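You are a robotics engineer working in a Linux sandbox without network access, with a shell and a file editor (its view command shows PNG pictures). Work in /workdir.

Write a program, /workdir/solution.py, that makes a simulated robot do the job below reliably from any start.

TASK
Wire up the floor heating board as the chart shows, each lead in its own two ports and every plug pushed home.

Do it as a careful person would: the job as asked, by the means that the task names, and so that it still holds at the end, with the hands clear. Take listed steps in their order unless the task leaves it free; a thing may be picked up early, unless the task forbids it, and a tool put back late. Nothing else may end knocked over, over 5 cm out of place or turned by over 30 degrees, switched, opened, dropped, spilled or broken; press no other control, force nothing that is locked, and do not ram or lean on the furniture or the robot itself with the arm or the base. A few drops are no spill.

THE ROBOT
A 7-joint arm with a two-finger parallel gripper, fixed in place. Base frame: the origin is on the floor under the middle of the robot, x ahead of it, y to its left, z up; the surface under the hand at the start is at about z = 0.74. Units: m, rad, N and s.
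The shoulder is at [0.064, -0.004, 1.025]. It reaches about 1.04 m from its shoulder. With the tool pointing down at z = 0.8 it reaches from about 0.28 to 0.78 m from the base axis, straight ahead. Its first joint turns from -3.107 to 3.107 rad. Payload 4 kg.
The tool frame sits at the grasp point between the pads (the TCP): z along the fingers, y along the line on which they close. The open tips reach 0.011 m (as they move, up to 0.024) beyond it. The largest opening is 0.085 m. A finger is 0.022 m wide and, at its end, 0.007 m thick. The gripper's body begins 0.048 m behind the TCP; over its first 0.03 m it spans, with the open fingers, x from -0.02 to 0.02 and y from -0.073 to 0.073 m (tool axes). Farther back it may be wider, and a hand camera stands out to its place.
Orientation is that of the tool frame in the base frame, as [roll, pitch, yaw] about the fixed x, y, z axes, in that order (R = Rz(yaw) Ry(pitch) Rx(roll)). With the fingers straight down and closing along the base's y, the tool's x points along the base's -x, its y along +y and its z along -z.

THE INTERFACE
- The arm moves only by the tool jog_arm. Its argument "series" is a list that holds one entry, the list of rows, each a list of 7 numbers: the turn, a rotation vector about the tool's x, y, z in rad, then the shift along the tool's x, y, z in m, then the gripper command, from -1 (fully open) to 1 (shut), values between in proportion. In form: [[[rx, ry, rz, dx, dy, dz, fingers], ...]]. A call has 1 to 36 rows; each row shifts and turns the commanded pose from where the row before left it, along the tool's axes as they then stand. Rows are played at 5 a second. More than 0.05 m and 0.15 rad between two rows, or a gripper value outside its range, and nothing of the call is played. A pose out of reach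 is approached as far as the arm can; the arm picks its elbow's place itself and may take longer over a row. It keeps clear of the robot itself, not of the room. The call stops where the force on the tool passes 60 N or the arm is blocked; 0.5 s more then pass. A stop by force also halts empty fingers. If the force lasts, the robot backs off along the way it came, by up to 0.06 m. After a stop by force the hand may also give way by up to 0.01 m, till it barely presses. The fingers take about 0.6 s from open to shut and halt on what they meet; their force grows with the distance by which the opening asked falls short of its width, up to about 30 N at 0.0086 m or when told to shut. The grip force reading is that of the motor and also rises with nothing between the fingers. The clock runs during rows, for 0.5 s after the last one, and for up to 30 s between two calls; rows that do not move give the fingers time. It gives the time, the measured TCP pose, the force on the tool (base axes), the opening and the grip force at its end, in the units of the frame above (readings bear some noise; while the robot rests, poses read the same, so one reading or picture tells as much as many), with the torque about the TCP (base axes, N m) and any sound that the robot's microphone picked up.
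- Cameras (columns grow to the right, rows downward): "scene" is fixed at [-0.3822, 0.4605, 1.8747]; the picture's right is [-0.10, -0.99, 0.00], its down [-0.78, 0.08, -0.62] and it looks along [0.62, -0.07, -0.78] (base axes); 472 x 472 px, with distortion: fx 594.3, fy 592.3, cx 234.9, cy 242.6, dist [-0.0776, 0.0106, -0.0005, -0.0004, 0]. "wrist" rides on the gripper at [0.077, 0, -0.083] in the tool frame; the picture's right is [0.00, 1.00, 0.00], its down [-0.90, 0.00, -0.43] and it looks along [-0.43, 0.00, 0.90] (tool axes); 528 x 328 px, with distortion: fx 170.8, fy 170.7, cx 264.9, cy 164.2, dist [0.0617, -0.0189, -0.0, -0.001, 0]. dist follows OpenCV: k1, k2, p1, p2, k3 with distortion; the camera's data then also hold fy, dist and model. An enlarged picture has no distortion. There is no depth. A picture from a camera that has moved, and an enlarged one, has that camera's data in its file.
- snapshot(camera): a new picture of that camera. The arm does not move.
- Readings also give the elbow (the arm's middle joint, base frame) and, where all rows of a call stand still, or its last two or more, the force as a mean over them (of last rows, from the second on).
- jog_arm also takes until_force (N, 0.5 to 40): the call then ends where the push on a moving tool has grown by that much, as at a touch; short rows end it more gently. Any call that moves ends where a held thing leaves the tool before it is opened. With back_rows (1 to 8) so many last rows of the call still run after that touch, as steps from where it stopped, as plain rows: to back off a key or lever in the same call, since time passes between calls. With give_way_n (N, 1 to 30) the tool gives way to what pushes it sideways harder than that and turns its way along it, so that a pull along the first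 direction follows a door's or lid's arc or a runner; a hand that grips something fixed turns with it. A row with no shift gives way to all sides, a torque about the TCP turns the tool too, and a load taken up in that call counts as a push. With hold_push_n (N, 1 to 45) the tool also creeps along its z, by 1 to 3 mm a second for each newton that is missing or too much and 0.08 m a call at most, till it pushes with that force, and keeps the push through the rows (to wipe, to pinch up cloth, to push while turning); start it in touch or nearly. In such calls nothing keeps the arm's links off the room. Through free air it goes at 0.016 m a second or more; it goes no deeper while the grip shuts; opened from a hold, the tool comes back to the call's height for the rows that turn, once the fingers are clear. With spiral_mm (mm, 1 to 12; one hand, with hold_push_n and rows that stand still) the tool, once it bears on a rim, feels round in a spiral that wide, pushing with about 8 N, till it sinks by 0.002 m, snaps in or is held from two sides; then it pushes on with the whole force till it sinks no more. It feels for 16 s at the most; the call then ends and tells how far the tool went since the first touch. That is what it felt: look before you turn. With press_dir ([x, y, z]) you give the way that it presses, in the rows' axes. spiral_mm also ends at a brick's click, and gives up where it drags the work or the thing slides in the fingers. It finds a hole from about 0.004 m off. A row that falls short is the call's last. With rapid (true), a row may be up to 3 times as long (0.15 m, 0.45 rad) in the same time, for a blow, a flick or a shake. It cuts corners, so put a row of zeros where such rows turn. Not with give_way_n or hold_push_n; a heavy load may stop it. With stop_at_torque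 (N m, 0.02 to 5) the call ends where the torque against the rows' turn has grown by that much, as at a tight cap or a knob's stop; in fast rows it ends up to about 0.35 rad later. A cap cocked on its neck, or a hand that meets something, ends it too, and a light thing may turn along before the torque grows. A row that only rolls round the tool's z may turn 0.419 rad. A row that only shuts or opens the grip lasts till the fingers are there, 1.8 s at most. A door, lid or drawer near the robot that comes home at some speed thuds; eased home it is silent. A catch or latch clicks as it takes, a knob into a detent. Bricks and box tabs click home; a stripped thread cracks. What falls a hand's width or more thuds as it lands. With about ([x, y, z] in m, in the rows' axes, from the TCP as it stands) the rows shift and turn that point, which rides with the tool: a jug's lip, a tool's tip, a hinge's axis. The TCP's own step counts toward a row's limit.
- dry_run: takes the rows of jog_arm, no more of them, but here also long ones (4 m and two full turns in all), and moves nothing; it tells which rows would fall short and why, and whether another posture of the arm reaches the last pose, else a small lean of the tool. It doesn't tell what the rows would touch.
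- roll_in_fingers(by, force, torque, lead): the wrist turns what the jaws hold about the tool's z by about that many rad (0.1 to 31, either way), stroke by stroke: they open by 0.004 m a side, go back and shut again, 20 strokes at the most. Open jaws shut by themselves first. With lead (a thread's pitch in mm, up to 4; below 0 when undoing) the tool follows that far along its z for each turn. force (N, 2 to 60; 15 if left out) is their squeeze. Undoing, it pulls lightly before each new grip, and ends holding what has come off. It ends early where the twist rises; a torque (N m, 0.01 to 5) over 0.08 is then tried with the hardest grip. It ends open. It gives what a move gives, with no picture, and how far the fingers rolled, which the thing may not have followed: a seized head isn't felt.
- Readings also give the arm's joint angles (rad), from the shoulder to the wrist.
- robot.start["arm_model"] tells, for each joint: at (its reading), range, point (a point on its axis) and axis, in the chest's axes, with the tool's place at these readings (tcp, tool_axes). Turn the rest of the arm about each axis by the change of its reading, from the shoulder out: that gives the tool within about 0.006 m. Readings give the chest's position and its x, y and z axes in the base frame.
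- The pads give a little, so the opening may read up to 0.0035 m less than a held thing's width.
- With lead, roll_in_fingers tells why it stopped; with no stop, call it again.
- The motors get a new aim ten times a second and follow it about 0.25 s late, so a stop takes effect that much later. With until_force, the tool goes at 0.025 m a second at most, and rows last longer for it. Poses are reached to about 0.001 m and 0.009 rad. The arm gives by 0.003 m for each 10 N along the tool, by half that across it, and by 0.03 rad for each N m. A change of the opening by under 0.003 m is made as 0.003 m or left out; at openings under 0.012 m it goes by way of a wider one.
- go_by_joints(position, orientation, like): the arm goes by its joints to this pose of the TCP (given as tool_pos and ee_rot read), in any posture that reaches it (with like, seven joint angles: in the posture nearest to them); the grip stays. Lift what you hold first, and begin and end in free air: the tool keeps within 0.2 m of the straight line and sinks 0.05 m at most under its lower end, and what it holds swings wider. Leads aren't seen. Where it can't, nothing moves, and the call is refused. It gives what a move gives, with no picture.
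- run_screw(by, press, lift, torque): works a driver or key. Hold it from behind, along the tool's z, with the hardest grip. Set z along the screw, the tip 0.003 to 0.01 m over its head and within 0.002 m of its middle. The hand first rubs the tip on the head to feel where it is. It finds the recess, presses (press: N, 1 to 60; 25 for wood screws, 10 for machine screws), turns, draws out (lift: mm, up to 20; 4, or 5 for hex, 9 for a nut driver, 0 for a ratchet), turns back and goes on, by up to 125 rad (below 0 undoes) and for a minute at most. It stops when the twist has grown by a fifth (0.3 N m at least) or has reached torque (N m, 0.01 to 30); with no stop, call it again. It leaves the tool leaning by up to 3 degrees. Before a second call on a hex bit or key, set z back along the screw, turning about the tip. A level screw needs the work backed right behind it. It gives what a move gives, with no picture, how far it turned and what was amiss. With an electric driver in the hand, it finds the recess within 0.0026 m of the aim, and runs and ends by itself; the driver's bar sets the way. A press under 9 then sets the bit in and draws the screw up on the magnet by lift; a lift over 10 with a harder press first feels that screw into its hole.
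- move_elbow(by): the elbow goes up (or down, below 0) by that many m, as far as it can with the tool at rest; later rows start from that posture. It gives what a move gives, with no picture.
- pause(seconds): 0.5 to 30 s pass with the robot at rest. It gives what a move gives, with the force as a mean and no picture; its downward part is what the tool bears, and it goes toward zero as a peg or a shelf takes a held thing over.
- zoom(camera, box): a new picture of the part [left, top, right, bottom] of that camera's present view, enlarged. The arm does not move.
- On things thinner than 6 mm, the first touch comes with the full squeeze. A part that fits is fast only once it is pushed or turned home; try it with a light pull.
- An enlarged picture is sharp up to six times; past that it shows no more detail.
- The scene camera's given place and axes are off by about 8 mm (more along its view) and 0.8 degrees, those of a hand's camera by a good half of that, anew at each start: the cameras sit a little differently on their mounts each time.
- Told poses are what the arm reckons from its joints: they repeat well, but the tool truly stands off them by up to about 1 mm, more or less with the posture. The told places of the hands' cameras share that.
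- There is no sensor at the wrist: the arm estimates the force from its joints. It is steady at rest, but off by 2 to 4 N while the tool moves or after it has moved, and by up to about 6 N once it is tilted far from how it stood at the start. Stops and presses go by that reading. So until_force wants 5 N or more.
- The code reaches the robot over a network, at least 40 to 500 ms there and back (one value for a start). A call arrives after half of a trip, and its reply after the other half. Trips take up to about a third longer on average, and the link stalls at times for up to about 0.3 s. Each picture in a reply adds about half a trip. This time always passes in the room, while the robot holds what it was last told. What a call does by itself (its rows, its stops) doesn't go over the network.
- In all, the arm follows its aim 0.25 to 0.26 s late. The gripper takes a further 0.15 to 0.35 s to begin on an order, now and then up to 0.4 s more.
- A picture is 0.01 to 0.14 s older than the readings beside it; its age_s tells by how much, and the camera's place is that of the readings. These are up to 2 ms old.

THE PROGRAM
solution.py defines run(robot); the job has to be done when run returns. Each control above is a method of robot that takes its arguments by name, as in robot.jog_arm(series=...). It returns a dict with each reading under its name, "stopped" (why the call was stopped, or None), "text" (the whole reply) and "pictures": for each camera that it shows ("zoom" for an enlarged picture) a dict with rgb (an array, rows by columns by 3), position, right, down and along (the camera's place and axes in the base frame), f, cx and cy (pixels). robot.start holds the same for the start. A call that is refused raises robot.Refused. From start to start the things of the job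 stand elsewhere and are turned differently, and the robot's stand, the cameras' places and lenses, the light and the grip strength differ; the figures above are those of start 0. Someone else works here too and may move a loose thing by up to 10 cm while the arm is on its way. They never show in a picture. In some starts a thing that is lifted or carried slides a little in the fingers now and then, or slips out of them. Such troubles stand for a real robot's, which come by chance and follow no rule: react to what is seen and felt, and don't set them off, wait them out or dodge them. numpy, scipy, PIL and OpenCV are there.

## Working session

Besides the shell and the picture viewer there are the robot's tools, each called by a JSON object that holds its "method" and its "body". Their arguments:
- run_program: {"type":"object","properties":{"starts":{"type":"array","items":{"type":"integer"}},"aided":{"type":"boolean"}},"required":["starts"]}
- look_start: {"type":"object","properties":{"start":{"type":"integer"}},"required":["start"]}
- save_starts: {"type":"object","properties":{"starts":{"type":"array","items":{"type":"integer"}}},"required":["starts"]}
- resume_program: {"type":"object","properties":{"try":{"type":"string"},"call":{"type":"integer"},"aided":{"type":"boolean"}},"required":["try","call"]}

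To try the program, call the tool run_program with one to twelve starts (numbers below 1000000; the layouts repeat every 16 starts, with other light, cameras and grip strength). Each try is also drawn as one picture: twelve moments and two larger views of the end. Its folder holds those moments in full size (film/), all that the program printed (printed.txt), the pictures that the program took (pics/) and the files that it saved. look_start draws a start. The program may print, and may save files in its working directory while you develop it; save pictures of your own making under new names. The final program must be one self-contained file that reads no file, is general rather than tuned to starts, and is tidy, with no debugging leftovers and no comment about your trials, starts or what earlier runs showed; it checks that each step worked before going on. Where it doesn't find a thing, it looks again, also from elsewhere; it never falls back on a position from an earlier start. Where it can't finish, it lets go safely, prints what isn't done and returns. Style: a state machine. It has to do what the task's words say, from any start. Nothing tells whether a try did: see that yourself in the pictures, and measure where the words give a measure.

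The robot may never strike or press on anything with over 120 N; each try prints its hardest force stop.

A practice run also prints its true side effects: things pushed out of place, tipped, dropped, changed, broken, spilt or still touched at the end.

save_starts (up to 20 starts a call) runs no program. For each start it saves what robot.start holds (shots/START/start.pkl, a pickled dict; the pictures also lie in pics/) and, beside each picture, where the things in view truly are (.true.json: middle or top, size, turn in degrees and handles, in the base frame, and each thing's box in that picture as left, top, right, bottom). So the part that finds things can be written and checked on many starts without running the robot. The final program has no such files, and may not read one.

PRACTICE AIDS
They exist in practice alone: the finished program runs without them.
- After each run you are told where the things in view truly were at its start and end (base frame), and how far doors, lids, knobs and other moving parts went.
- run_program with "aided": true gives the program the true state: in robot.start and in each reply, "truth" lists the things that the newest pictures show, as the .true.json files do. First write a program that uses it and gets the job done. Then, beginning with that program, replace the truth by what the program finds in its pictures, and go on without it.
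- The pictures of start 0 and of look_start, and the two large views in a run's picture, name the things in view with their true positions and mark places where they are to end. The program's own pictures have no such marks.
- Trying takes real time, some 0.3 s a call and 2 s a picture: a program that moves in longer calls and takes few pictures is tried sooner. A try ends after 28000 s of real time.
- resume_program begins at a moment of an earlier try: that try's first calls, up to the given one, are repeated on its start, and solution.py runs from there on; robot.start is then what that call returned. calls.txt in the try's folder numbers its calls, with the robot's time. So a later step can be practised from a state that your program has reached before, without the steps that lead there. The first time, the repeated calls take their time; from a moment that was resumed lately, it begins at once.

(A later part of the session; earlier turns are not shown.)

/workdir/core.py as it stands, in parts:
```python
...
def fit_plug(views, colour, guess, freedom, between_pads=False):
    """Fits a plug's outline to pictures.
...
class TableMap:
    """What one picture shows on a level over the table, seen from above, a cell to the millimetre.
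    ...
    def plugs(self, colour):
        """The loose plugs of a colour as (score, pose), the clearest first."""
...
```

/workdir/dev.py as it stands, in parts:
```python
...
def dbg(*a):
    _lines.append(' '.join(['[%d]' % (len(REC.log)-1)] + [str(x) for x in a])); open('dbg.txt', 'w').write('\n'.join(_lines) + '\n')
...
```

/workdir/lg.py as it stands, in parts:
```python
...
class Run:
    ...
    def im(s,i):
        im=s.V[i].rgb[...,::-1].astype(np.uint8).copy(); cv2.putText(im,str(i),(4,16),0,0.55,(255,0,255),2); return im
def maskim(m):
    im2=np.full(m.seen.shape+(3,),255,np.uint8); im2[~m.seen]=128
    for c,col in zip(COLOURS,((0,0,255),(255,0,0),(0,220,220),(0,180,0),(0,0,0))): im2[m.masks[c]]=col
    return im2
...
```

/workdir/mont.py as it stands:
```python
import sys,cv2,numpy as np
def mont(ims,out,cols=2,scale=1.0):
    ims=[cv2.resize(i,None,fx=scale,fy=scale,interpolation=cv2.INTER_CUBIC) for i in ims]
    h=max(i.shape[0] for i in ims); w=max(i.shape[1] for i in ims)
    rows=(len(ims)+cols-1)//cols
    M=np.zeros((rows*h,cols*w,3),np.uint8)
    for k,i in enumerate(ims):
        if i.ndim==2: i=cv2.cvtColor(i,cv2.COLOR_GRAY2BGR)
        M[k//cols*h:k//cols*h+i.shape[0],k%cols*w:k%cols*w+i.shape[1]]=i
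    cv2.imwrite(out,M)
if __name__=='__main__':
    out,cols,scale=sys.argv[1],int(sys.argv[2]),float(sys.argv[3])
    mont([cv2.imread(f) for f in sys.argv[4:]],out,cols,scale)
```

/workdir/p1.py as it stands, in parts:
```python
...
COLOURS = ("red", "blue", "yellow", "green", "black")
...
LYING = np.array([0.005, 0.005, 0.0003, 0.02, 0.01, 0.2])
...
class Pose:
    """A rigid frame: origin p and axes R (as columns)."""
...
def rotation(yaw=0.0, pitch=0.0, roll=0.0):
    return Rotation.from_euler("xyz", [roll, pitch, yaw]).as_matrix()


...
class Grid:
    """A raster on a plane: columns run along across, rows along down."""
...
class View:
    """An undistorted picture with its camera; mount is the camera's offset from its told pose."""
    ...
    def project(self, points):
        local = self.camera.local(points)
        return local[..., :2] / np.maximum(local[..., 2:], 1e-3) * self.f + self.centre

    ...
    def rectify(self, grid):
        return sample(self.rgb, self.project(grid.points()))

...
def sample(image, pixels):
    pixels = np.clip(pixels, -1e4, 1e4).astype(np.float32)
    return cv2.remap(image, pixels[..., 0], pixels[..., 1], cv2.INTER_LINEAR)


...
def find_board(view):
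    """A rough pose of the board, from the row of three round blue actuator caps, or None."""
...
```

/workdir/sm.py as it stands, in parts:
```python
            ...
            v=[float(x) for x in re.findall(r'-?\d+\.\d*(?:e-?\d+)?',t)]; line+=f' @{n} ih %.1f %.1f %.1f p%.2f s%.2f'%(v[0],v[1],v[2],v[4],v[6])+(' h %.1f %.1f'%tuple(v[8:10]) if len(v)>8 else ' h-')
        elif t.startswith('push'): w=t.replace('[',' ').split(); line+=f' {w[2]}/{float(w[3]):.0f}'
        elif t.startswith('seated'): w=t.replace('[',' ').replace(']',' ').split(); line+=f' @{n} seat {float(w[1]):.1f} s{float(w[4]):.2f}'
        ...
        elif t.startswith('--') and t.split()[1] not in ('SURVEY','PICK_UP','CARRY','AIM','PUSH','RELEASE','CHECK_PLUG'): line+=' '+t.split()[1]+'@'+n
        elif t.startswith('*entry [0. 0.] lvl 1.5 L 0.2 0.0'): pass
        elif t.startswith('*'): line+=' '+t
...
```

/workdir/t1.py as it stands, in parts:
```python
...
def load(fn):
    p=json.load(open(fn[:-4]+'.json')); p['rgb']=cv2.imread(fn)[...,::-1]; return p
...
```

```bash
cd /workdir; sed -i "s/elif t.startswith('\*entry \[0. 0.\] lvl 1.5 L 0.2 0.0'): pass/elif re.match(r'\\\\*entry \\\\[-?0. -?0.\\\\] lvl [12]\\\\.. L 0.2 0.0',t): pass/" sm.py; sed -i "s/line+=f' {w\[2\]}\/{float(w\[3\]):.0f}'/line=re.sub(r' P\\\\S+\$','',line)+f' P{w[2]}\/{float(w[3]):.0f}'/" sm.py; grep -n "entry\|push" sm.py; python sm.py 011_start6 011_start9 | cut -c1-400
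```

```text
14:        elif t.startswith('push'): w=t.replace('[',' ').split(); line=re.sub(r' P\S+$','',line)+f' P{w[2]}/{float(w[3]):.0f}'
18:        elif re.match(r'\*entry \[-?0. -?0.\] lvl [12]\.. L 0.2 0.0',t): pass
== 011_start6
 FIND_BOARD@0 MEASURE_PORTS@4 READ_CHART@24
31 yellow 2 hov z0.6 p-0.00 s1.00 @40 ih -0.4 0.5 -0.0 p-0.00 s1.00 h 0.0 -0.4 P3.4/15 SNAP P-0.3/13 @51 seat 0.6 s0.98
55 yellow 4 hov z0.9 p-0.01 s1.00 @64 ih -0.2 0.4 -0.0 p0.01 s1.00 h -0.0 -0.1 P3.6/22 SNAP P-0.4/21 @76 seat 0.5 s0.97
80 green 7 hov z0.8 p-0.01 s1.00 @89 ih 0.3 0.3 -0.2 p0.01 s1.00 h 0.1 -0.1 P3.9/15 SNAP P-0.6/15 @100 seat 0.6 s0.97
104 green 8 hov z0.7 p-0.02 s1.00 @113 ih 0.3 0.6 0.3 p0.02 s1.00 h 0.2 -0.3 P4.1/23 SNAP P0.1/21 @125 seat 0.3 s0.96
129 red 0 PULL_CLEAR@131 *entry [21.  6.] lvl 1.5 L 0.2 0.0 g0.0056 < stopped in row 4: the force on the tool changed by as much >
143 black 9 *entry [-41.   0.] lvl 1.8 L 0.2 0.0 hov z0.5 p0.00 s0.97 *entry [-41.  -0.] lvl 2.3 L 0.2 0.0 @152 ih 1.9 0.3 0.6 p-0.01 s1.00 h -0.0 -0.2 P4.4/16 SNAP P0.5/17 @163 seat 0.8 s0.88
167 black 6 *entry [  0. -22.] lvl 1.5 L 0.2 0.0 hov z0.7 p-0.01 s0.47 *entry [ -0. -22.] lvl 2.2 L 0.2 0.0 < stopped in row 10: the force on the tool changed by as much>
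178 black 6 *entry [16.  0.] lvl 1.7 L 0.2 0.0 hov z0.6 p-0.01 s0.81 *entry [16.  0.] lvl 2.3 L 0.2 0.0 @187 ih -0.4 0.4 -0.4 p-0.01 s1.00 h 0.0 -0.4 P3.5/21 SNAP P-0.7/17 @199 seat 0.5 s0.95
203 blue 5 hov z1.0 p-0.00 s1.00 @212 ih 0.6 0.6 0.0 p-0.01 s1.00 h 0.0 -0.1 P1.3/18 SNAP P-0.5/20 @224 seat -2.4 s0.98 GRIP_AGAIN@224 P-5.2/37 @244 seat -0.0 s0.95
248 blue 1 hov z0.7 p-0.02 s0.99 @257 ih -0.2 0.3 0.1 p0.01 s1.00 h -0.2 -0.3 P3.9/19 SNAP P-0.8/18 @269 seat 0.5 s0.97
271 red 0 PULL_CLEAR@273 *entry [39.  0.] lvl 5.0 L 0.2 0.0
281 red 0 *entry [-10. -16.] lvl 1.5 L 0.2 0.0 hov z0.6 p-0.01 s0.74 *entry [-10. -16.] lvl 2.0 L 0.2 0.0 @290 ih -0.0 0.4 0.7 p0.02 s1.00 h -0.0 -0.2 P3.3/22 SNAP P-0.7/24 @303 seat 0.7 s1.00
305 red 3 PULL_CLEAR@307
309 red 3 PULL_CLEAR@311
313 red 3 PULL_CLEAR@315
317 red 3 PULL_CLEAR@319
321 red 3 PULL_CLEAR@323
325 red 3 PULL_CLEAR@327
329 red 3 PULL_CLEAR@331
333 red 3 PULL_CLEAR@335
337 red 3 PULL_CLEAR@339
341 red 3 PULL_CLEAR@343 CHECK_ALL@343 @345 seat 0.2 s1.00 @345 seat -0.3 s0.97 @347 seat 0.6 s0.95 @347 seat 0.8 s0.92 @349 seat -0.0 s0.98 @349 seat -2.0 s0.95 @351 seat -2.1 s0.94 GRIP_AGAIN@351 P-5.3/32 @369 seat 0.1 s0.95 CHECK_ALL@369 @371 seat 0.4 s1.00 @371 seat -0.2 s0.96 @373 seat 0.4 s0.96 @373 seat 0.7 s0.95 @375 seat 0.1 s0.98 @375 seat 0.0 s0.95 @377 seat 0.4 s0.98 @377 seat 0.4 s0.9
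== 011_start9
 FIND_BOARD@0 MEASURE_PORTS@4 READ_CHART@24
31 yellow 2 hov z0.3 p-0.01 s0.68 @40 ih -0.2 0.3 0.7 p-0.01 s1.00 h -0.2 -0.4 P3.3/9 SNAP P0.5/9 @50 seat 0.0 s0.96
54 yellow 4 hov z0.7 p-0.01 s0.99 @63 ih 0.0 0.0 -0.3 p-0.00 s1.00 h -0.2 -0.5 P3.5/21 SNAP P-0.3/18 @75 seat 0.7 s0.97
79 blue 5 hov z0.3 p-0.02 s1.00 @88 ih -0.2 0.1 0.4 p-0.00 s1.00 h -0.1 -0.2 P3.8/16 SNAP P-0.6/13 @99 seat 0.3 s0.95
103 blue 1 hov z-0.1 p-0.02 s1.00 @112 ih -0.3 -0.2 1.0 p0.00 s1.00 h -0.3 -0.3 P3.9/25 SNAP P-0.5/22 @125 seat 0.3 s0.94
135 red 0 *entry [0. 0.] lvl 5.0 L 0.2 0.0 hov z1.1 p0.08 s0.99 *entry [0. 0.] lvl 5.0 L 0.2 0.0 < stopped in row 6: the force on the tool changed by as much >
152 black 9 hov z-0.4 p-0.01 s0.98 @161 ih -0.5 -0.1 0.6 p-0.00 s1.00 h -0.0 -0.2 P2.8/18 SNAP P-0.9/17 @173 seat 1.2 s0.97
183 black 6 hov z-0.1 p-0.01 s0.99 @192 ih -0.5 0.2 0.2 p-0.00 s1.00 h -0.1 -0.3 P3.8/15 SNAP P-0.6/13 @203 seat 1.1 s0.97
213 red 0 *entry [-0. -5.] lvl 5.0 L 0.2 0.0 hov z0.8 p0.08 s0.99 *entry [ 0. -5.] lvl 5.0 L 0.2 0.0 < stopped in row 8: the force on the tool changed by as much >
230 green 7 *entry [ 3. -0.] lvl 1.5 L 0.2 0.0 hov z-0.0 p-0.01 s1.00 *entry [ 3. -0.] lvl 1.5 L 0.2 0.0 @239 ih -0.5 0.0 0.4 p0.01 s1.00 h -0.0 -0.4 P3.9/13 SNAP P-0.3/13 @250 seat 0.8 s0.95
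260 green 8 *entry [17.  0.] lvl 1.5 L 0.2 0.0 hov z-0.0 p-0.00 s0.85 *entry [17. -0.] lvl 1.5 L 0.2 0.0 < stopped in row 6: the force on the tool changed by as much >
277 green 8 *entry [ 0. 15.] lvl 1.5 L 0.2 0.0 hov z0.1 p-0.02 s0.97 *entry [ 0. 15.] lvl 1.5 L 0.2 0.0 @286 ih -1.3 -0.1 1.9 p-0.07 s1.00 h -0.0 -0.3 P3.1/16 SNAP P-0.5/14 @297 seat 1.2 s0.97
307 red 0 *entry [ 0. -7.] lvl 5.0 L 0.2 0.0 hov z0.9 p0.09 s1.00 *entry [24. -0.] lvl 5.0 L 0.2 0.0 @316 ih -7.5 -0.1 -0.5 p0.02 s1.00 h -0.2 -0.7 SET_DOWN@316 < stopped in row 8: the force on the tool changed by as much >
322 red 3 hov z0.9 p0.07 s0.99 @331 ih -0.5 -0.1 0.5 p0.03 s1.00 h -0.1 -0.6 P3.2/24 SNAP P-1.4/21 @344 seat 0.5 s0.95
346 red 0 *not there
350 red 0 *not there
354 red 0 *not there
358 red 0 *not there
362 red 0 *not there
366 red 0 *not there
370 red 0 *not there
374 red 0 *not there
378 red 0 *not there CHECK_ALL@380 @382 seat 1.2 s0.95 @382 seat 1.3 s0.98 @384 seat 0.3 s0.87 @384 seat 0.9 s0.96 @386 seat 0.5 s0.98 @386 seat 0.3 s0.70 @386 seat 0.5 s0.95 @388 seat 0.4 s0.94 @388 seat -0.1 s0.91 WITHDRAW@388
```

```bash
cd /workdir; python sm.py 011_start4 011_start5 011_start7 011_start8 | cut -c1-330; cat > zs.py <<'E'
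import sys
from lg import *
R=Run(sys.argv[1]); a,b=int(sys.argv[2]),int(sys.argv[3]); print([i for i in R.V if a<=i<=b])
E
python zs.py 011_start6 20 310;  python zs.py 011_start9 20 352
```

```text
== 011_start4
 FIND_BOARD@0 MEASURE_PORTS@4 READ_CHART@24
31 blue 5 hov z0.1 p-0.01 s1.00 @40 ih 0.3 -0.8 -0.0 p-0.00 s1.00 h -0.1 -0.6 P3.1/15 SNAP P-0.8/14 @51 seat 0.5 s0.98
55 blue 1 hov z-0.1 p-0.01 s1.00 @64 ih 0.5 -1.1 0.6 p0.00 s1.00 h -0.3 -0.7 P3.7/12 SNAP P-0.6/12 @75 seat 0.5 s0.98
85 yellow 2 hov z-0.0 p-0.00 s1.00 @94 ih 0.2 -0.5 0.2 p-0.00 s1.00 h -0.1 -0.6 P4.3/20 SNAP P-0.5/19 @106 seat 0.8 s0.96
110 yellow 4 *entry [ 3. -0.] lvl 1.5 L 0.2 0.0 hov z-0.2 p0.00 s0.80 *entry [ 3. -0.] lvl 1.5 L 0.2 0.0 @119 ih -0.3 -0.9 0.3 p-0.01 s1.00 h -0.1 -0.5 P3.6/10 SNAP P0.2/9 @129 seat 0.0 s0.96
133 black 6 hov z-0.4 p-0.00 s0.99 @142 ih -0.3 -1.0 0.7 p-0.01 s1.00 h -0.2 -0.4 P3.5/14 SNAP P-0.6/11 @153 seat 1.2 s0.95
157 black 9 hov z-0.6 p-0.01 s0.95 @166 ih -1.1 -0.6 0.8 p-0.01 s1.00 h 0.1 -0.4 P3.2/20 SNAP P-0.8/18 @178 seat 1.0 s0.99
182 green 7 *entry [13. -0.] lvl 1.5 L 0.2 0.0 hov z-0.4 p-0.00 s1.00 *entry [13. -0.] lvl 1.5 L 0.2 0.0 @191 ih -2.8 -0.8 0.3 p-0.02 s1.00 h -0.3 -0.3 P2.8/22 SNAP P-0.9/20 @203 seat 0.7 s0.95
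207 green 8 hov z0.4 p-0.01 s1.00 @216 ih -0.9 -0.6 0.7 p-0.01 s1.00 h 0.1 -0.6 P3.5/21 SNAP P-0.4/20 @228 seat 1.0 s0.99
232 red 0 *entry [-21.  -0.] lvl 1.5 L 0.2 0.0 hov z-0.3 p-0.00 s0.84 *entry [-20.  -0.] lvl 1.5 L 0.2 0.0 @241 ih -0.7 -0.7 0.4 p-0.01 s1.00 h 0.0 -0.7 P3.5/22 SNAP P-0.2/21 @253 seat 0.8 s0.99
255 red 3 *entry [-55.   0.] lvl 1.5 L 0.2 0.0 hov z0.1 p-0.01 s1.00 *entry [-55.  -0.] lvl 1.5 L 0.2 0.0 < stopped in row 14: the force on the tool changed by as much> @264 ih 2.2 -0.8 0.6 p0.01 s1.00 h -0.1 -0.6 P4.2/22 SNAP P-0.2/22 @276 seat 0.7 s0.98 CHECK_ALL@276 @278 seat 0.9 s0.99 @278 seat 1.0 s0.97 @280 seat 0.7 s0.94 
== 011_start5
 FIND_BOARD@0 MEASURE_PORTS@4 READ_CHART@24
31 yellow 2 hov z-0.1 p-0.00 s1.00 @40 ih -0.1 0.5 0.6 p-0.02 s1.00 h 0.2 -0.0 P3.0/8 SNAP P0.1/8 @50 seat -0.3 s0.99
54 blue 5 *entry [  0. -10.] lvl 1.5 L 0.2 0.0 hov z0.2 p-0.01 s1.00 *entry [ -0. -10.] lvl 1.5 L 0.2 0.0 @63 ih -0.9 0.4 -0.1 p-0.01 s1.00 h 0.0 -0.3 P3.4/21 SNAP P-0.5/20 @75 seat 0.9 s1.00
79 blue 1 hov z0.5 p-0.01 s0.99 @88 ih -0.3 0.3 0.0 p-0.01 s1.00 h 0.2 0.0 P2.9/12 SNAP P-1.0/10 @99 seat 0.7 s1.00
103 yellow 4 hov z0.1 p-0.00 s1.00 @112 ih 0.1 0.3 0.1 p-0.01 s1.00 h -0.0 -0.3 P3.5/19 SNAP P-0.7/18 @124 seat 1.1 s1.00
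128 red 0 hov z0.3 p-0.01 s1.00 @137 ih -0.2 0.3 0.2 p-0.01 s1.00 h 0.0 -0.4 P3.2/24 SNAP P-0.9/22 @150 seat 1.2 s0.98
160 black 9 hov z-0.1 p-0.00 s0.99 @169 ih -0.7 0.6 0.1 p-0.02 s1.00 h -0.1 -0.5 P4.1/20 SNAP P0.1/18 @181 seat 0.9 s0.95
191 black 6 hov z-0.1 p0.00 s0.99 @200 ih -0.8 0.3 0.4 p-0.02 s1.00 h -0.1 -0.1 P2.8/24 SNAP P-1.0/24 @213 seat 1.1 s0.95
223 green 7 *entry [-7. -0.] lvl 1.5 L 0.2 0.0 hov z0.5 p-0.01 s1.00 *entry [-7.  0.] lvl 1.9 L 0.2 0.0 @232 ih -0.2 0.2 -0.2 p-0.01 s1.00 h -0.1 -0.3 P3.5/14 SNAP P-0.4/11 @243 seat 0.4 s0.98
253 green 8 hov z-0.1 p-0.01 s0.99 @262 ih -0.2 0.5 0.8 p-0.01 s1.00 h 0.1 -0.1 P2.8/14 SNAP P-0.9/12 @273 seat 0.5 s0.97
275 red 3 *entry [  0. -35.] lvl 1.5 L 0.2 0.0 hov z1.7 p0.14 s0.48 *entry [ -0. -35.] lvl 3.2 L 0.2 0.0 < stopped in row 11: the force on the tool changed by as much>
284 red 3 PULL_CLEAR@286 *entry [-0. 21.] lvl 1.5 L 0.2 0.0 g0.0033
295 red 3 *entry [-0. -4.] lvl 1.7 L 0.2 0.0 hov z0.1 p0.00 s1.00 *entry [ 0. -4.] lvl 1.7 L 0.2 0.0 @304 ih -0.3 0.4 0.2 p-0.01 s1.00 h 0.0 -0.3 P3.2/21 SNAP P-0.6/19 @316 seat 0.9 s0.99 CHECK_ALL@316 @318 seat 0.8 s0.99 @318 seat 0.8 s0.99 @320 seat 0.3 s0.95 @320 seat 0.9 s0.95 @322 seat 0.8 s1.00 @322 seat 0.6 s0.99 @322 sea
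== 011_start7
 FIND_BOARD@0 MEASURE_PORTS@4 READ_CHART@24
31 red 0 hov z0.9 p-0.01 s1.00 @40 ih -0.4 1.0 0.2 p0.01 s1.00 h -0.1 -0.2 P4.1/19 SNAP P0.2/17 @52 seat 0.4 s0.98
56 red 3 hov z-0.1 p-0.00 s1.00 @65 ih -0.1 1.3 0.6 p-0.01 s1.00 h 0.1 -0.4 P4.2/16 SNAP P0.0/15 @76 seat 0.3 s0.99
80 yellow 2 hov z2.5 p0.13 s0.98 *entry [0. 0.] lvl 4.2 L 0.2 0.0 @89 ih -0.6 1.3 -0.3 p0.01 s1.00 h 0.0 -0.2 P2.5/9 SNAP P-0.3/9 @99 seat 0.3 s0.96
103 yellow 4 hov z0.5 p-0.01 s1.00 @112 ih 0.2 1.0 0.2 p0.00 s1.00 h -0.2 -0.2 P3.9/16 SNAP P-0.2/14 @123 seat 0.6 s0.98
127 black 9 hov z0.1 p-0.00 s1.00 @136 ih -0.1 1.2 0.5 p-0.00 s1.00 h 0.0 -0.1 P3.2/24 SNAP P-0.3/23 @149 seat 0.3 s0.96
153 black 6 hov z0.6 p0.01 s0.99 @162 ih -0.9 1.2 -0.1 p-0.07 s1.00 h 0.0 -0.1 P3.5/15 SNAP P-0.1/13 @173 seat 0.6 s0.95
177 green 7 *entry [-6. -0.] lvl 1.5 L 0.2 0.0 hov z0.4 p-0.01 s1.00 *entry [-6.  0.] lvl 1.7 L 0.2 0.0 @186 ih -0.8 1.3 0.2 p0.01 s1.00 h -0.2 -0.3 P3.8/10 SNAP P0.2/9 @196 seat 0.4 s0.97
200 green 8 hov z1.4 p0.01 s1.00 @209 ih 0.9 1.1 0.5 p-0.02 s1.00 h -0.1 -0.3 P4.0/13 SNAP P-0.1/14 @220 seat 0.6 s0.97
224 blue 5 *entry [0. 3.] lvl 1.5 L 0.2 0.0 hov z0.6 p-0.01 s1.00 *entry [-0.  3.] lvl 2.0 L 0.2 0.0 @233 ih 0.0 1.2 0.3 p0.01 s1.00 h -0.0 -0.2 P3.8/17 SNAP P-0.5/14 @244 seat 0.5 s0.99
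248 blue 1 *entry [-30.   0.] lvl 1.5 L 0.2 0.0 hov z0.2 p-0.01 s0.76 *entry [-30.  -0.] lvl 1.6 L 0.2 0.0 @257 ih -1.1 1.1 1.1 p0.01 s1.00 h -0.3 -0.5 P4.5/15 SNAP P0.4/15 @268 seat 0.0 s1.00 CHECK_ALL@268 @270 seat 0.5 s0.99 @270 seat 0.6 s0.93 @272 seat -0.2 s0.94 @272 seat 0.5 s0.95 @274 seat 0.5 s1.00 @274 seat 0.5 s0.98 @2
== 011_start8
 FIND_BOARD@0 MEASURE_PORTS@4 READ_CHART@24
31 yellow 2 hov z-0.1 p-0.01 s1.00 @40 ih -0.3 1.1 0.6 p-0.00 s1.00 h -0.1 -0.2 P3.6/10 SNAP P-0.4/9 @50 seat 0.3 s0.98
60 yellow 4 hov z-0.3 p-0.00 s1.00 @69 ih -0.3 0.9 0.4 p-0.01 s1.00 h -0.1 -0.6 P3.8/18 SNAP P-0.3/18 @81 seat 0.6 s0.99
85 black 9 hov z-0.3 p-0.00 s0.99 @94 ih -0.5 1.1 0.6 p-0.01 s1.00 h -0.0 -0.6 P4.4/11 SNAP P0.5/11 @104 seat -0.2 s1.00
108 black 6 hov z-0.2 p-0.00 s0.99 @117 ih -0.9 1.0 0.3 p-0.01 s1.00 h -0.0 -0.4 P3.7/24 SNAP P-0.2/24 @130 seat 0.5 s0.96
134 green 7 *entry [ -0. -16.] lvl 1.5 L 0.2 0.0 hov z-0.4 p-0.01 s0.82 *entry [ -0. -17.] lvl 1.5 L 0.2 0.0 @143 ih 0.3 1.4 0.8 p-0.01 s1.00 h 0.1 -0.3 P3.2/19 SNAP P-1.1/19 @155 seat 0.7 s0.99
159 green 8 hov z-0.2 p-0.01 s0.99 @168 ih -0.2 1.3 1.2 p0.01 s1.00 h 0.0 -0.3 P1.2/10 SNAP P0.0/11 @179 seat 0.6 s1.00
183 blue 5 *entry [-14.  -0.] lvl 1.5 L 0.2 0.0 hov z-0.3 p-0.01 s0.98 *entry [-14.   0.] lvl 1.5 L 0.2 0.0 @192 ih 0.7 1.2 0.5 p-0.01 s1.00 h -0.1 -0.1 P3.0/17 SNAP P-1.2/16 @204 seat 0.5 s0.98
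208 blue 1 hov z0.2 p-0.01 s0.99 @217 ih -1.0 1.2 0.5 p0.00 s1.00 h 0.2 -0.3 P3.5/12 SNAP P0.5/11 @227 seat -0.3 s0.97
229 red 0 *entry [-40.  -0.] lvl 1.5 L 0.2 0.0 hov z-0.3 p0.00 s0.74 *entry [-45.   0.] lvl 1.5 L 0.2 0.0 < stopped in row 4: the force on the tool changed by as much > SET_DOWN@237 < stopped in row 8: the force on the tool changed by as much >
243 red 0 *entry [-14.   0.] lvl 1.5 L 0.2 0.0 hov z-0.1 p-0.01 s1.00 *entry [-14.   0.] lvl 1.5 L 0.2 0.0 @252 ih -0.4 1.1 0.4 p-0.00 s1.00 h -0.0 -0.7 P4.2/15 SNAP P-0.0/13 @263 seat 0.6 s0.99
265 red 3 hov z-0.2 p-0.01 s1.00 @274 ih -0.0 1.3 0.9 p-0.01 s1.00 h 0.0 -0.3 P3.9/16 SNAP P-0.3/14 @285 seat 0.6 s0.99 CHECK_ALL@285 @287 seat 0.5 s0.99 @287 seat -0.1 s0.97 @289 seat 0.7 s0.95 @289 seat 0.9 s0.95 @291 seat 0.7 s1.00 @291 seat 0.5 s0.96 @291 seat 0.4 s0.94 @293 seat 0.7 s0.99 @293 seat -0.2 s0.96 @293 seat 0.4 
[21, 24, 27, 29, 31, 33, 35, 40, 51, 53, 55, 57, 59, 64, 76, 78, 80, 82, 84, 89, 100, 102, 104, 106, 108, 113, 125, 127, 129, 131, 141, 143, 145, 147, 152, 163, 165, 167, 169, 171, 176, 178, 180, 182, 187, 199, 201, 203, 205, 207, 212, 224, 244, 246, 248, 250, 252, 257, 269, 271, 273, 281, 283, 285, 290, 303, 305, 307, 309]
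[21, 24, 27, 29, 31, 33, 35, 40, 50, 52, 54, 56, 58, 63, 75, 77, 79, 81, 83, 88, 99, 101, 103, 105, 107, 112, 125, 127, 129, 131, 133, 135, 137, 139, 144, 146, 148, 150, 152, 154, 156, 161, 173, 175, 177, 179, 181, 183, 185, 187, 192, 203, 205, 207, 209, 211, 213, 215, 217, 222, 224, 226, 228, 230, 232, 234, 239, 250, 252, 254, 256, 258, 260, 262, 264, 269, 271, 273, 275, 277, 279, 281, 286, 297, 299, 301, 303, 305, 307, 309, 311, 316, 322, 324, 326, 331, 344, 346, 348, 350, 352]
```

```bash
cd /workdir; python lg.py 011_start6 3 0.8 29 31 127 129 131 141 143 169 271 273 281 283 305 307 290; cp v/a.png v/b.png; python lg.py 011_start9 3 0.8 29 31 77 127 129 137 139 144 215 217 262 264 311 346 348
```

```text
(no output)
```

View /workdir/v/b.png

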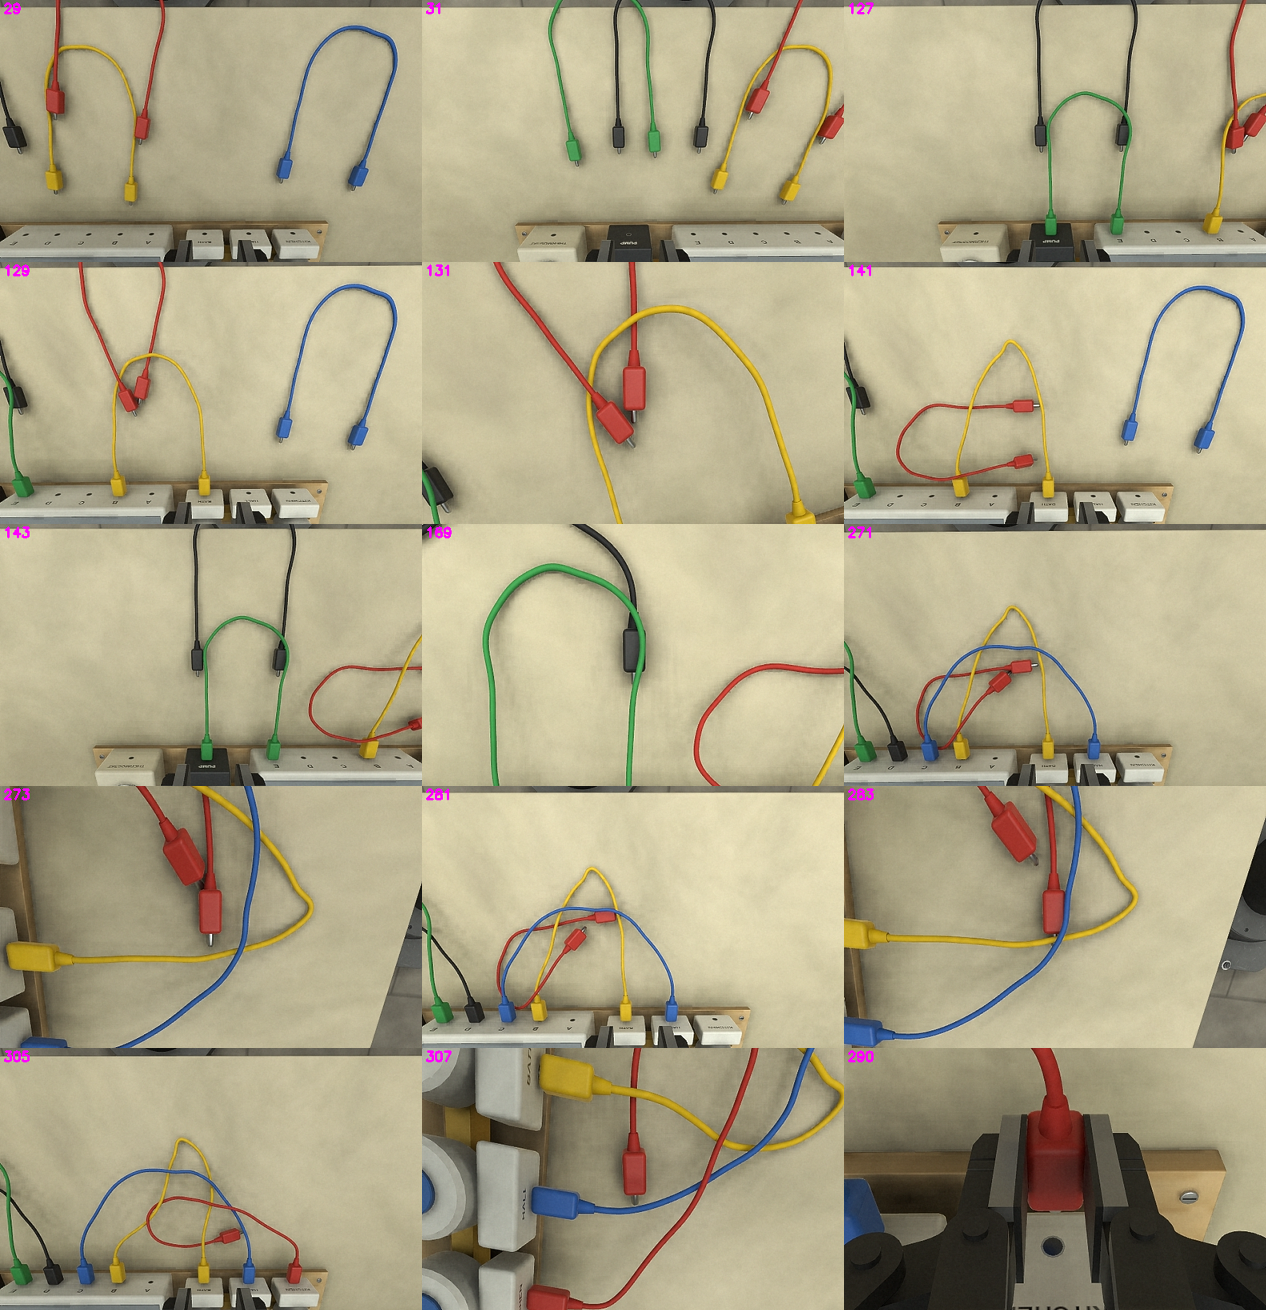

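View /workdir/v/a.png

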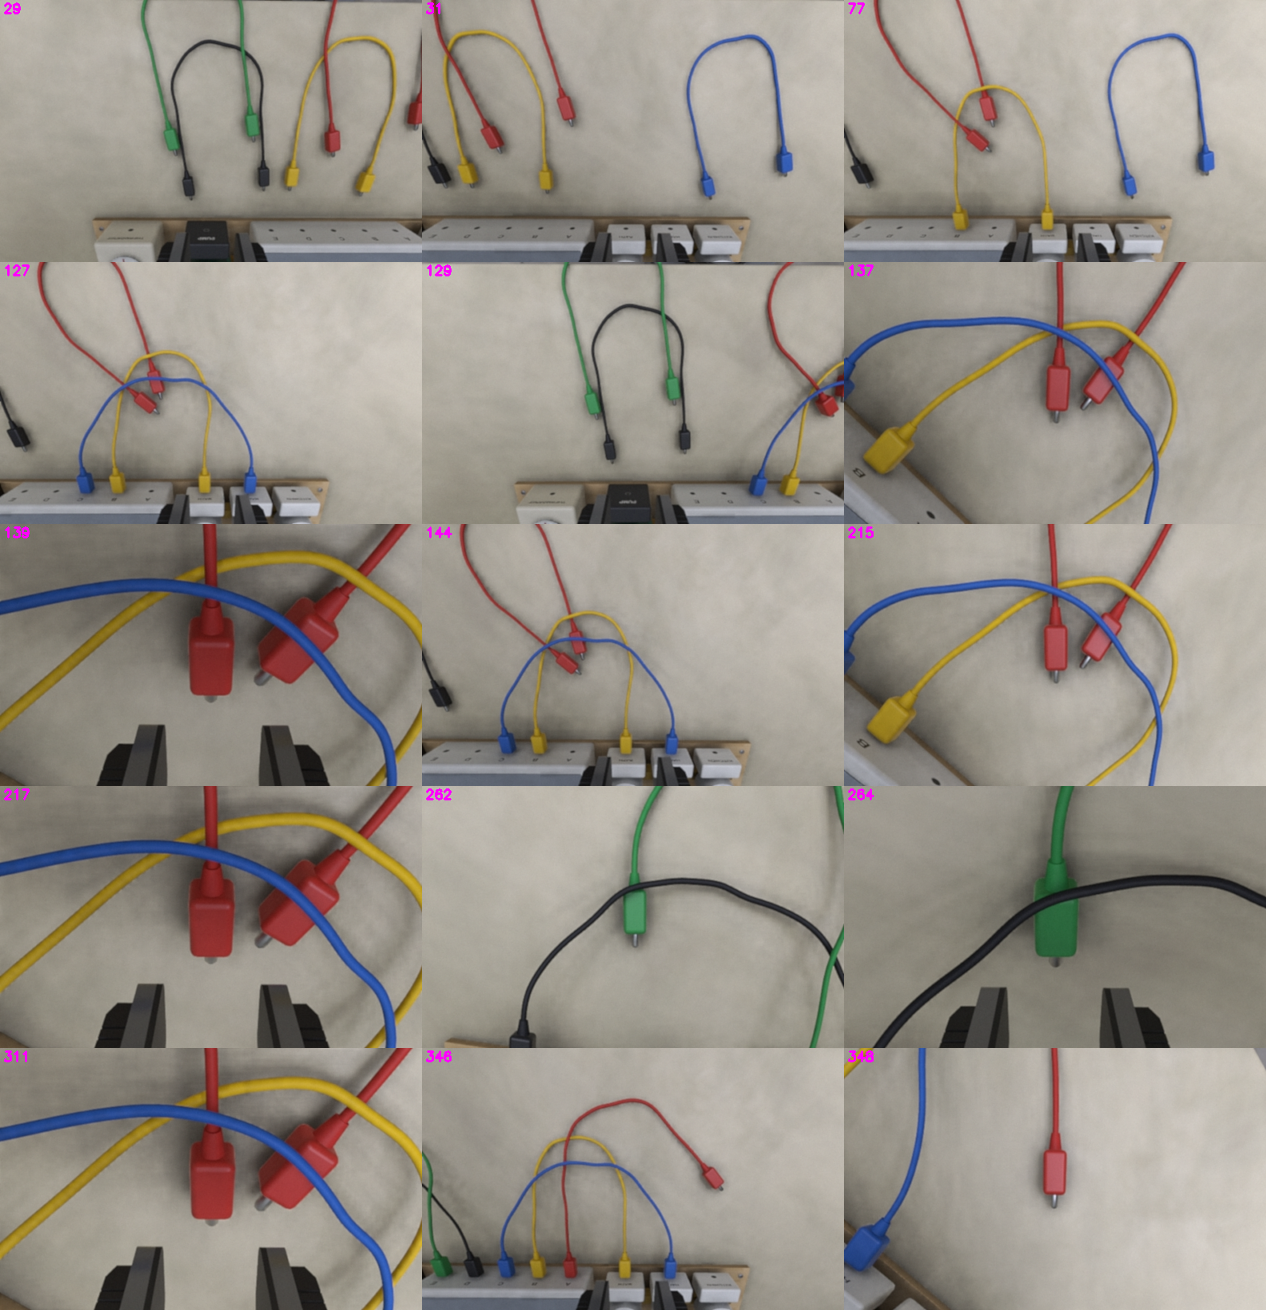

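```bash
cd /workdir; grep -n "^\[34[4-8]\]" runs/011_start9/dbg.txt; python - <<'E'
from lg import *
R=Run('011_start9'); v=R.V[348]
print(v.table_colour)
p=np.array([0.203,0.456,0.748]); fr=Pose(p,rotation(np.radians(89)))
m=TableMap(v,R.board,fr,(0.22,0.22),[])
print([(s,q.p,np.degrees(q.heading)) for s,q in m.plugs('red')])
for s,q in m.plugs('red'): 
    f,su=fit_plug([v],'red',q,LYING); print(f.p,su)
print(fit_plug([v],'red',fr,LYING)[1])
cv2.imwrite('v/a.png',cv2.resize(maskim(m),None,fx=2,fy=2,interpolation=0))
E
cat lay.py; ls shots | head -30
```

```text
274:[344] seated [ 0.4515 -0.1669 -0.5798] 0.9476744186046512
275:[344] -- SURVEY red 3 t 547.2
276:[346] red (-0.133 0.290 45 1.00)
277:[346] -- INSPECT red 0 t 549.1
278:[348] *not there
279:[348] -- SURVEY red 0 t 551.5
[199. 194. 185.]
[]
1.0
from lg import *
import json
W={'red':[0,3],'blue':[1,5],'yellow':[2,4],'green':[7,8],'black':[6,9]}
COL=dict(zip(COLOURS,((0,0,255),(255,0,0),(0,190,190),(0,160,0),(0,0,0))))
def loop(c):
    y0,y1=PORT_Y[W[c]]; a=abs(y0-y1)/2; d=np.sqrt(2*(0.36/np.pi)**2-a*a); t=np.linspace(0,np.pi,30)
    return np.vstack([[0,y0],np.column_stack([-0.038-d*np.sin(t),(y0+y1)/2+a*np.cos(t)]),[0,y1]]).astype(np.float32)
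ims=[]
for s in range(16):
    st=pickle.load(open(f'shots/{s}/start.pkl','rb'))
    b=find_board(View(st['pictures']['wrist'])) or find_board(View(st['pictures']['scene'])); b=Pose(b.p,rotation(np.pi/4))
    T=json.load(open(f'shots/{s}/pics/000_scene.true.json'))['things']
    P={c:[b.local(t['centre'])[:2] for t in T if t['name']==c+' plug'] for c in COLOURS}
    def cost(a,c):
        d=[cv2.pointPolygonTest(loop(a),tuple(map(float,p)),True) for p in P[c]]
        return sum(3*(abs(x)<0.028) for x in d)+(0,2,1)[sum(x>0 for x in d)]
    best=min(itertools.permutations(COLOURS),key=lambda o:sum(cost(a,c) for a,c in itertools.combinations(o,2)))
    print(s,best,[(a,c,cost(a,c)) for a,c in itertools.combinations(best,2) if cost(a,c)],[len(P[c]) for c in COLOURS])
    im=np.full((190,500,3),255,np.uint8); px=lambda p:np.round(np.stack([250-np.array(p)[...,1]*500,5-np.array(p)[...,0]*500],-1)).astype(np.int32)
    for c in COLOURS:
        cv2.polylines(im,[px(loop(c))],False,tuple(int(v*0.35+165) for v in COL[c]),1)
        for p in P[c]: cv2.circle(im,px(p),5,COL[c],-1)
        for t in T:
            if t['name']==c+' lead': cv2.polylines(im,[px(b.local(t['corners'])[:,:2])[[1,2,3,0]]],False,COL[c],1)
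    cv2.putText(im,str(s),(4,20),0,0.7,(0,0,0),2); im[-1]=0; im[:,-1]=0; ims.append(im)
mont(ims,'v/a.png',3,1)
0
1
10
11
12
13
14
15
2
3
4
5
6
7
8
9
```

```bash
cd /workdir; python - <<'E'
from lg import *
R=Run('011_start9'); v=R.V[348]
p=np.array([0.203,0.456,0.748]); fr=Pose(p,rotation(np.radians(89)))
m=TableMap(v,R.board,fr,(0.22,0.22),[])
u=v.project(p).astype(int); c=v.rgb[u[1],u[0]]; print(c,np.log((c+6)/(v.table_colour+6)))
a=cv2.resize(maskim(m),None,fx=1.5,fy=1.5,interpolation=0)
cv2.imwrite('v/b.png',a)
ims=[]
for r in ['009_start0','009_start1','010_start2','010_start3']+['011_start%d'%i for i in range(4,10)]:
    R=Run(r); ims.append(R.im(29)); ims.append(R.im(31))
mont(ims,'v/a.png',4,0.7)
E
```

```text
[185.  97. 104.] [-0.071 -0.664 -0.552]Traceback (most recent call last):
  File "<stdin>", line 10, in <module>
  File "/workdir/lg.py", line 29, in im
    im=s.V[i].rgb[...,::-1].astype(np.uint8).copy(); cv2.putText(im,str(i),(4,16),0,0.55,(255,0,255),2); return im
       ~~~^^^
KeyError: 29
```

View /workdir/v/b.png

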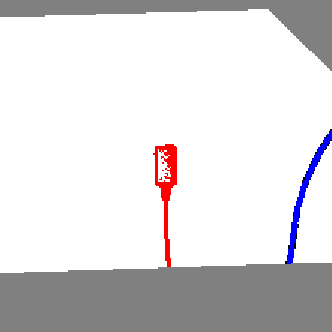

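```bash
cd /workdir; cat > col.py <<'E'
from lg import *
import re,sys
D={c:[] for c in COLOURS}; BG=[]
for run in sorted(glob.glob('runs/009_*')+glob.glob('runs/01*_*')):
    R=Run(run); txt=open(f'{run}/dbg.txt').read()
    for m in re.finditer(r'-- INSPECT (\w+) .*\n\[(\d+)\] plug \[(.*?)\] (\S+)',txt):
        c,i,p,yaw=m.groups(); v=R.V[int(i)]
        P=Pose(np.array(p.split(),float),rotation(np.radians(float(yaw)+90)))
        pts=np.array([[[x,y,0.008] for x in np.linspace(-.01,.01,9)] for y in np.linspace(-.004,.004,5)])
        px=sample(v.rgb,v.project(P(pts))).reshape(-1,3)
        D[c].append((*np.median(np.log((px+6)/(v.table_colour+6)),0),int(run[5:8]),int(run.split('start')[1]),int(i)))
for c in COLOURS:
    a=np.array(D[c]); r,g,b=a[:,:3].T
    print(c,len(a))
    for n,x in (('r-g',r-g),('r-b',r-b),('g-b',g-b),('r',r),('g',g),('b',b)): print('   ',n,np.percentile(x,[0,5,50,95,100]).round(2))
E
python col.py
```

```text
red 44
    r-g [0.66 0.73 0.81 0.97 1.  ]
    r-b [0.57 0.63 0.76 0.95 0.97]
    g-b [-0.11 -0.11 -0.08 -0.02  0.22]
    r [-0.29 -0.17 -0.07 -0.03  0.01]
    g [-1.23 -1.11 -0.9  -0.78 -0.65]
    b [-1.2  -1.12 -0.84 -0.69 -0.56]
blue 24
    r-g [-0.48 -0.47 -0.43 -0.31 -0.3 ]
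    r-b [-1.12 -1.12 -1.07 -0.84 -0.82]
    g-b [-0.66 -0.65 -0.62 -0.53 -0.52]
    r [-1.08 -1.04 -0.97 -0.74 -0.72]
    g [-0.65 -0.57 -0.53 -0.43 -0.42]
    b [0.   0.03 0.09 0.12 0.13]
yellow 26
    r-g [0.1  0.11 0.13 0.14 0.14]
    r-b [0.85 0.88 1.1  1.2  1.22]
    g-b [0.73 0.76 0.97 1.06 1.09]
    r [0.07 0.09 0.12 0.15 0.16]
    g [-0.04 -0.03 -0.    0.02  0.03]
    b [-1.12 -1.08 -0.97 -0.76 -0.75]
green 26
    r-g [-0.79 -0.78 -0.74 -0.63 -0.62]
    r-b [-0.39 -0.39 -0.36 -0.32 -0.32]
    g-b [0.29 0.3  0.37 0.4  0.42]
    r [-1.03 -1.02 -0.94 -0.8  -0.8 ]
    g [-0.27 -0.26 -0.21 -0.17 -0.16]
    b [-0.66 -0.65 -0.57 -0.47 -0.46]
black 31
    r-g [-0.12 -0.09 -0.05 -0.04 -0.03]
    r-b [-0.26 -0.25 -0.22 -0.2  -0.2 ]
    g-b [-0.19 -0.18 -0.17 -0.15 -0.13]
    r [-1.2  -1.18 -1.1  -0.91 -0.89]
    g [-1.15 -1.14 -1.04 -0.87 -0.85]
    b [-0.98 -0.98 -0.87 -0.7  -0.68]
```

```bash
cd /workdir; python - <<'E'
from lg import *
import json
ims=[]
for s in range(16):
    st=pickle.load(open(f'shots/{s}/start.pkl','rb'))
    b=find_board(View(st['pictures']['wrist'])) or find_board(View(st['pictures']['scene'])); b=Pose(b.p,rotation(np.pi/4))
    v=View(st['pictures']['scene'])
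    g=Grid(b([-0.16,0,-0.044]),-b.R[:,1],-b.R[:,0],(1.3,0.42),0.0021)
    im=v.rectify(g)[...,::-1].astype(np.uint8).copy(); cv2.putText(im,str(s),(4,20),0,0.7,(255,0,255),2); ims.append(im)
mont(ims,'v/a.png',2,1)
E
```

```text
(no output)
```

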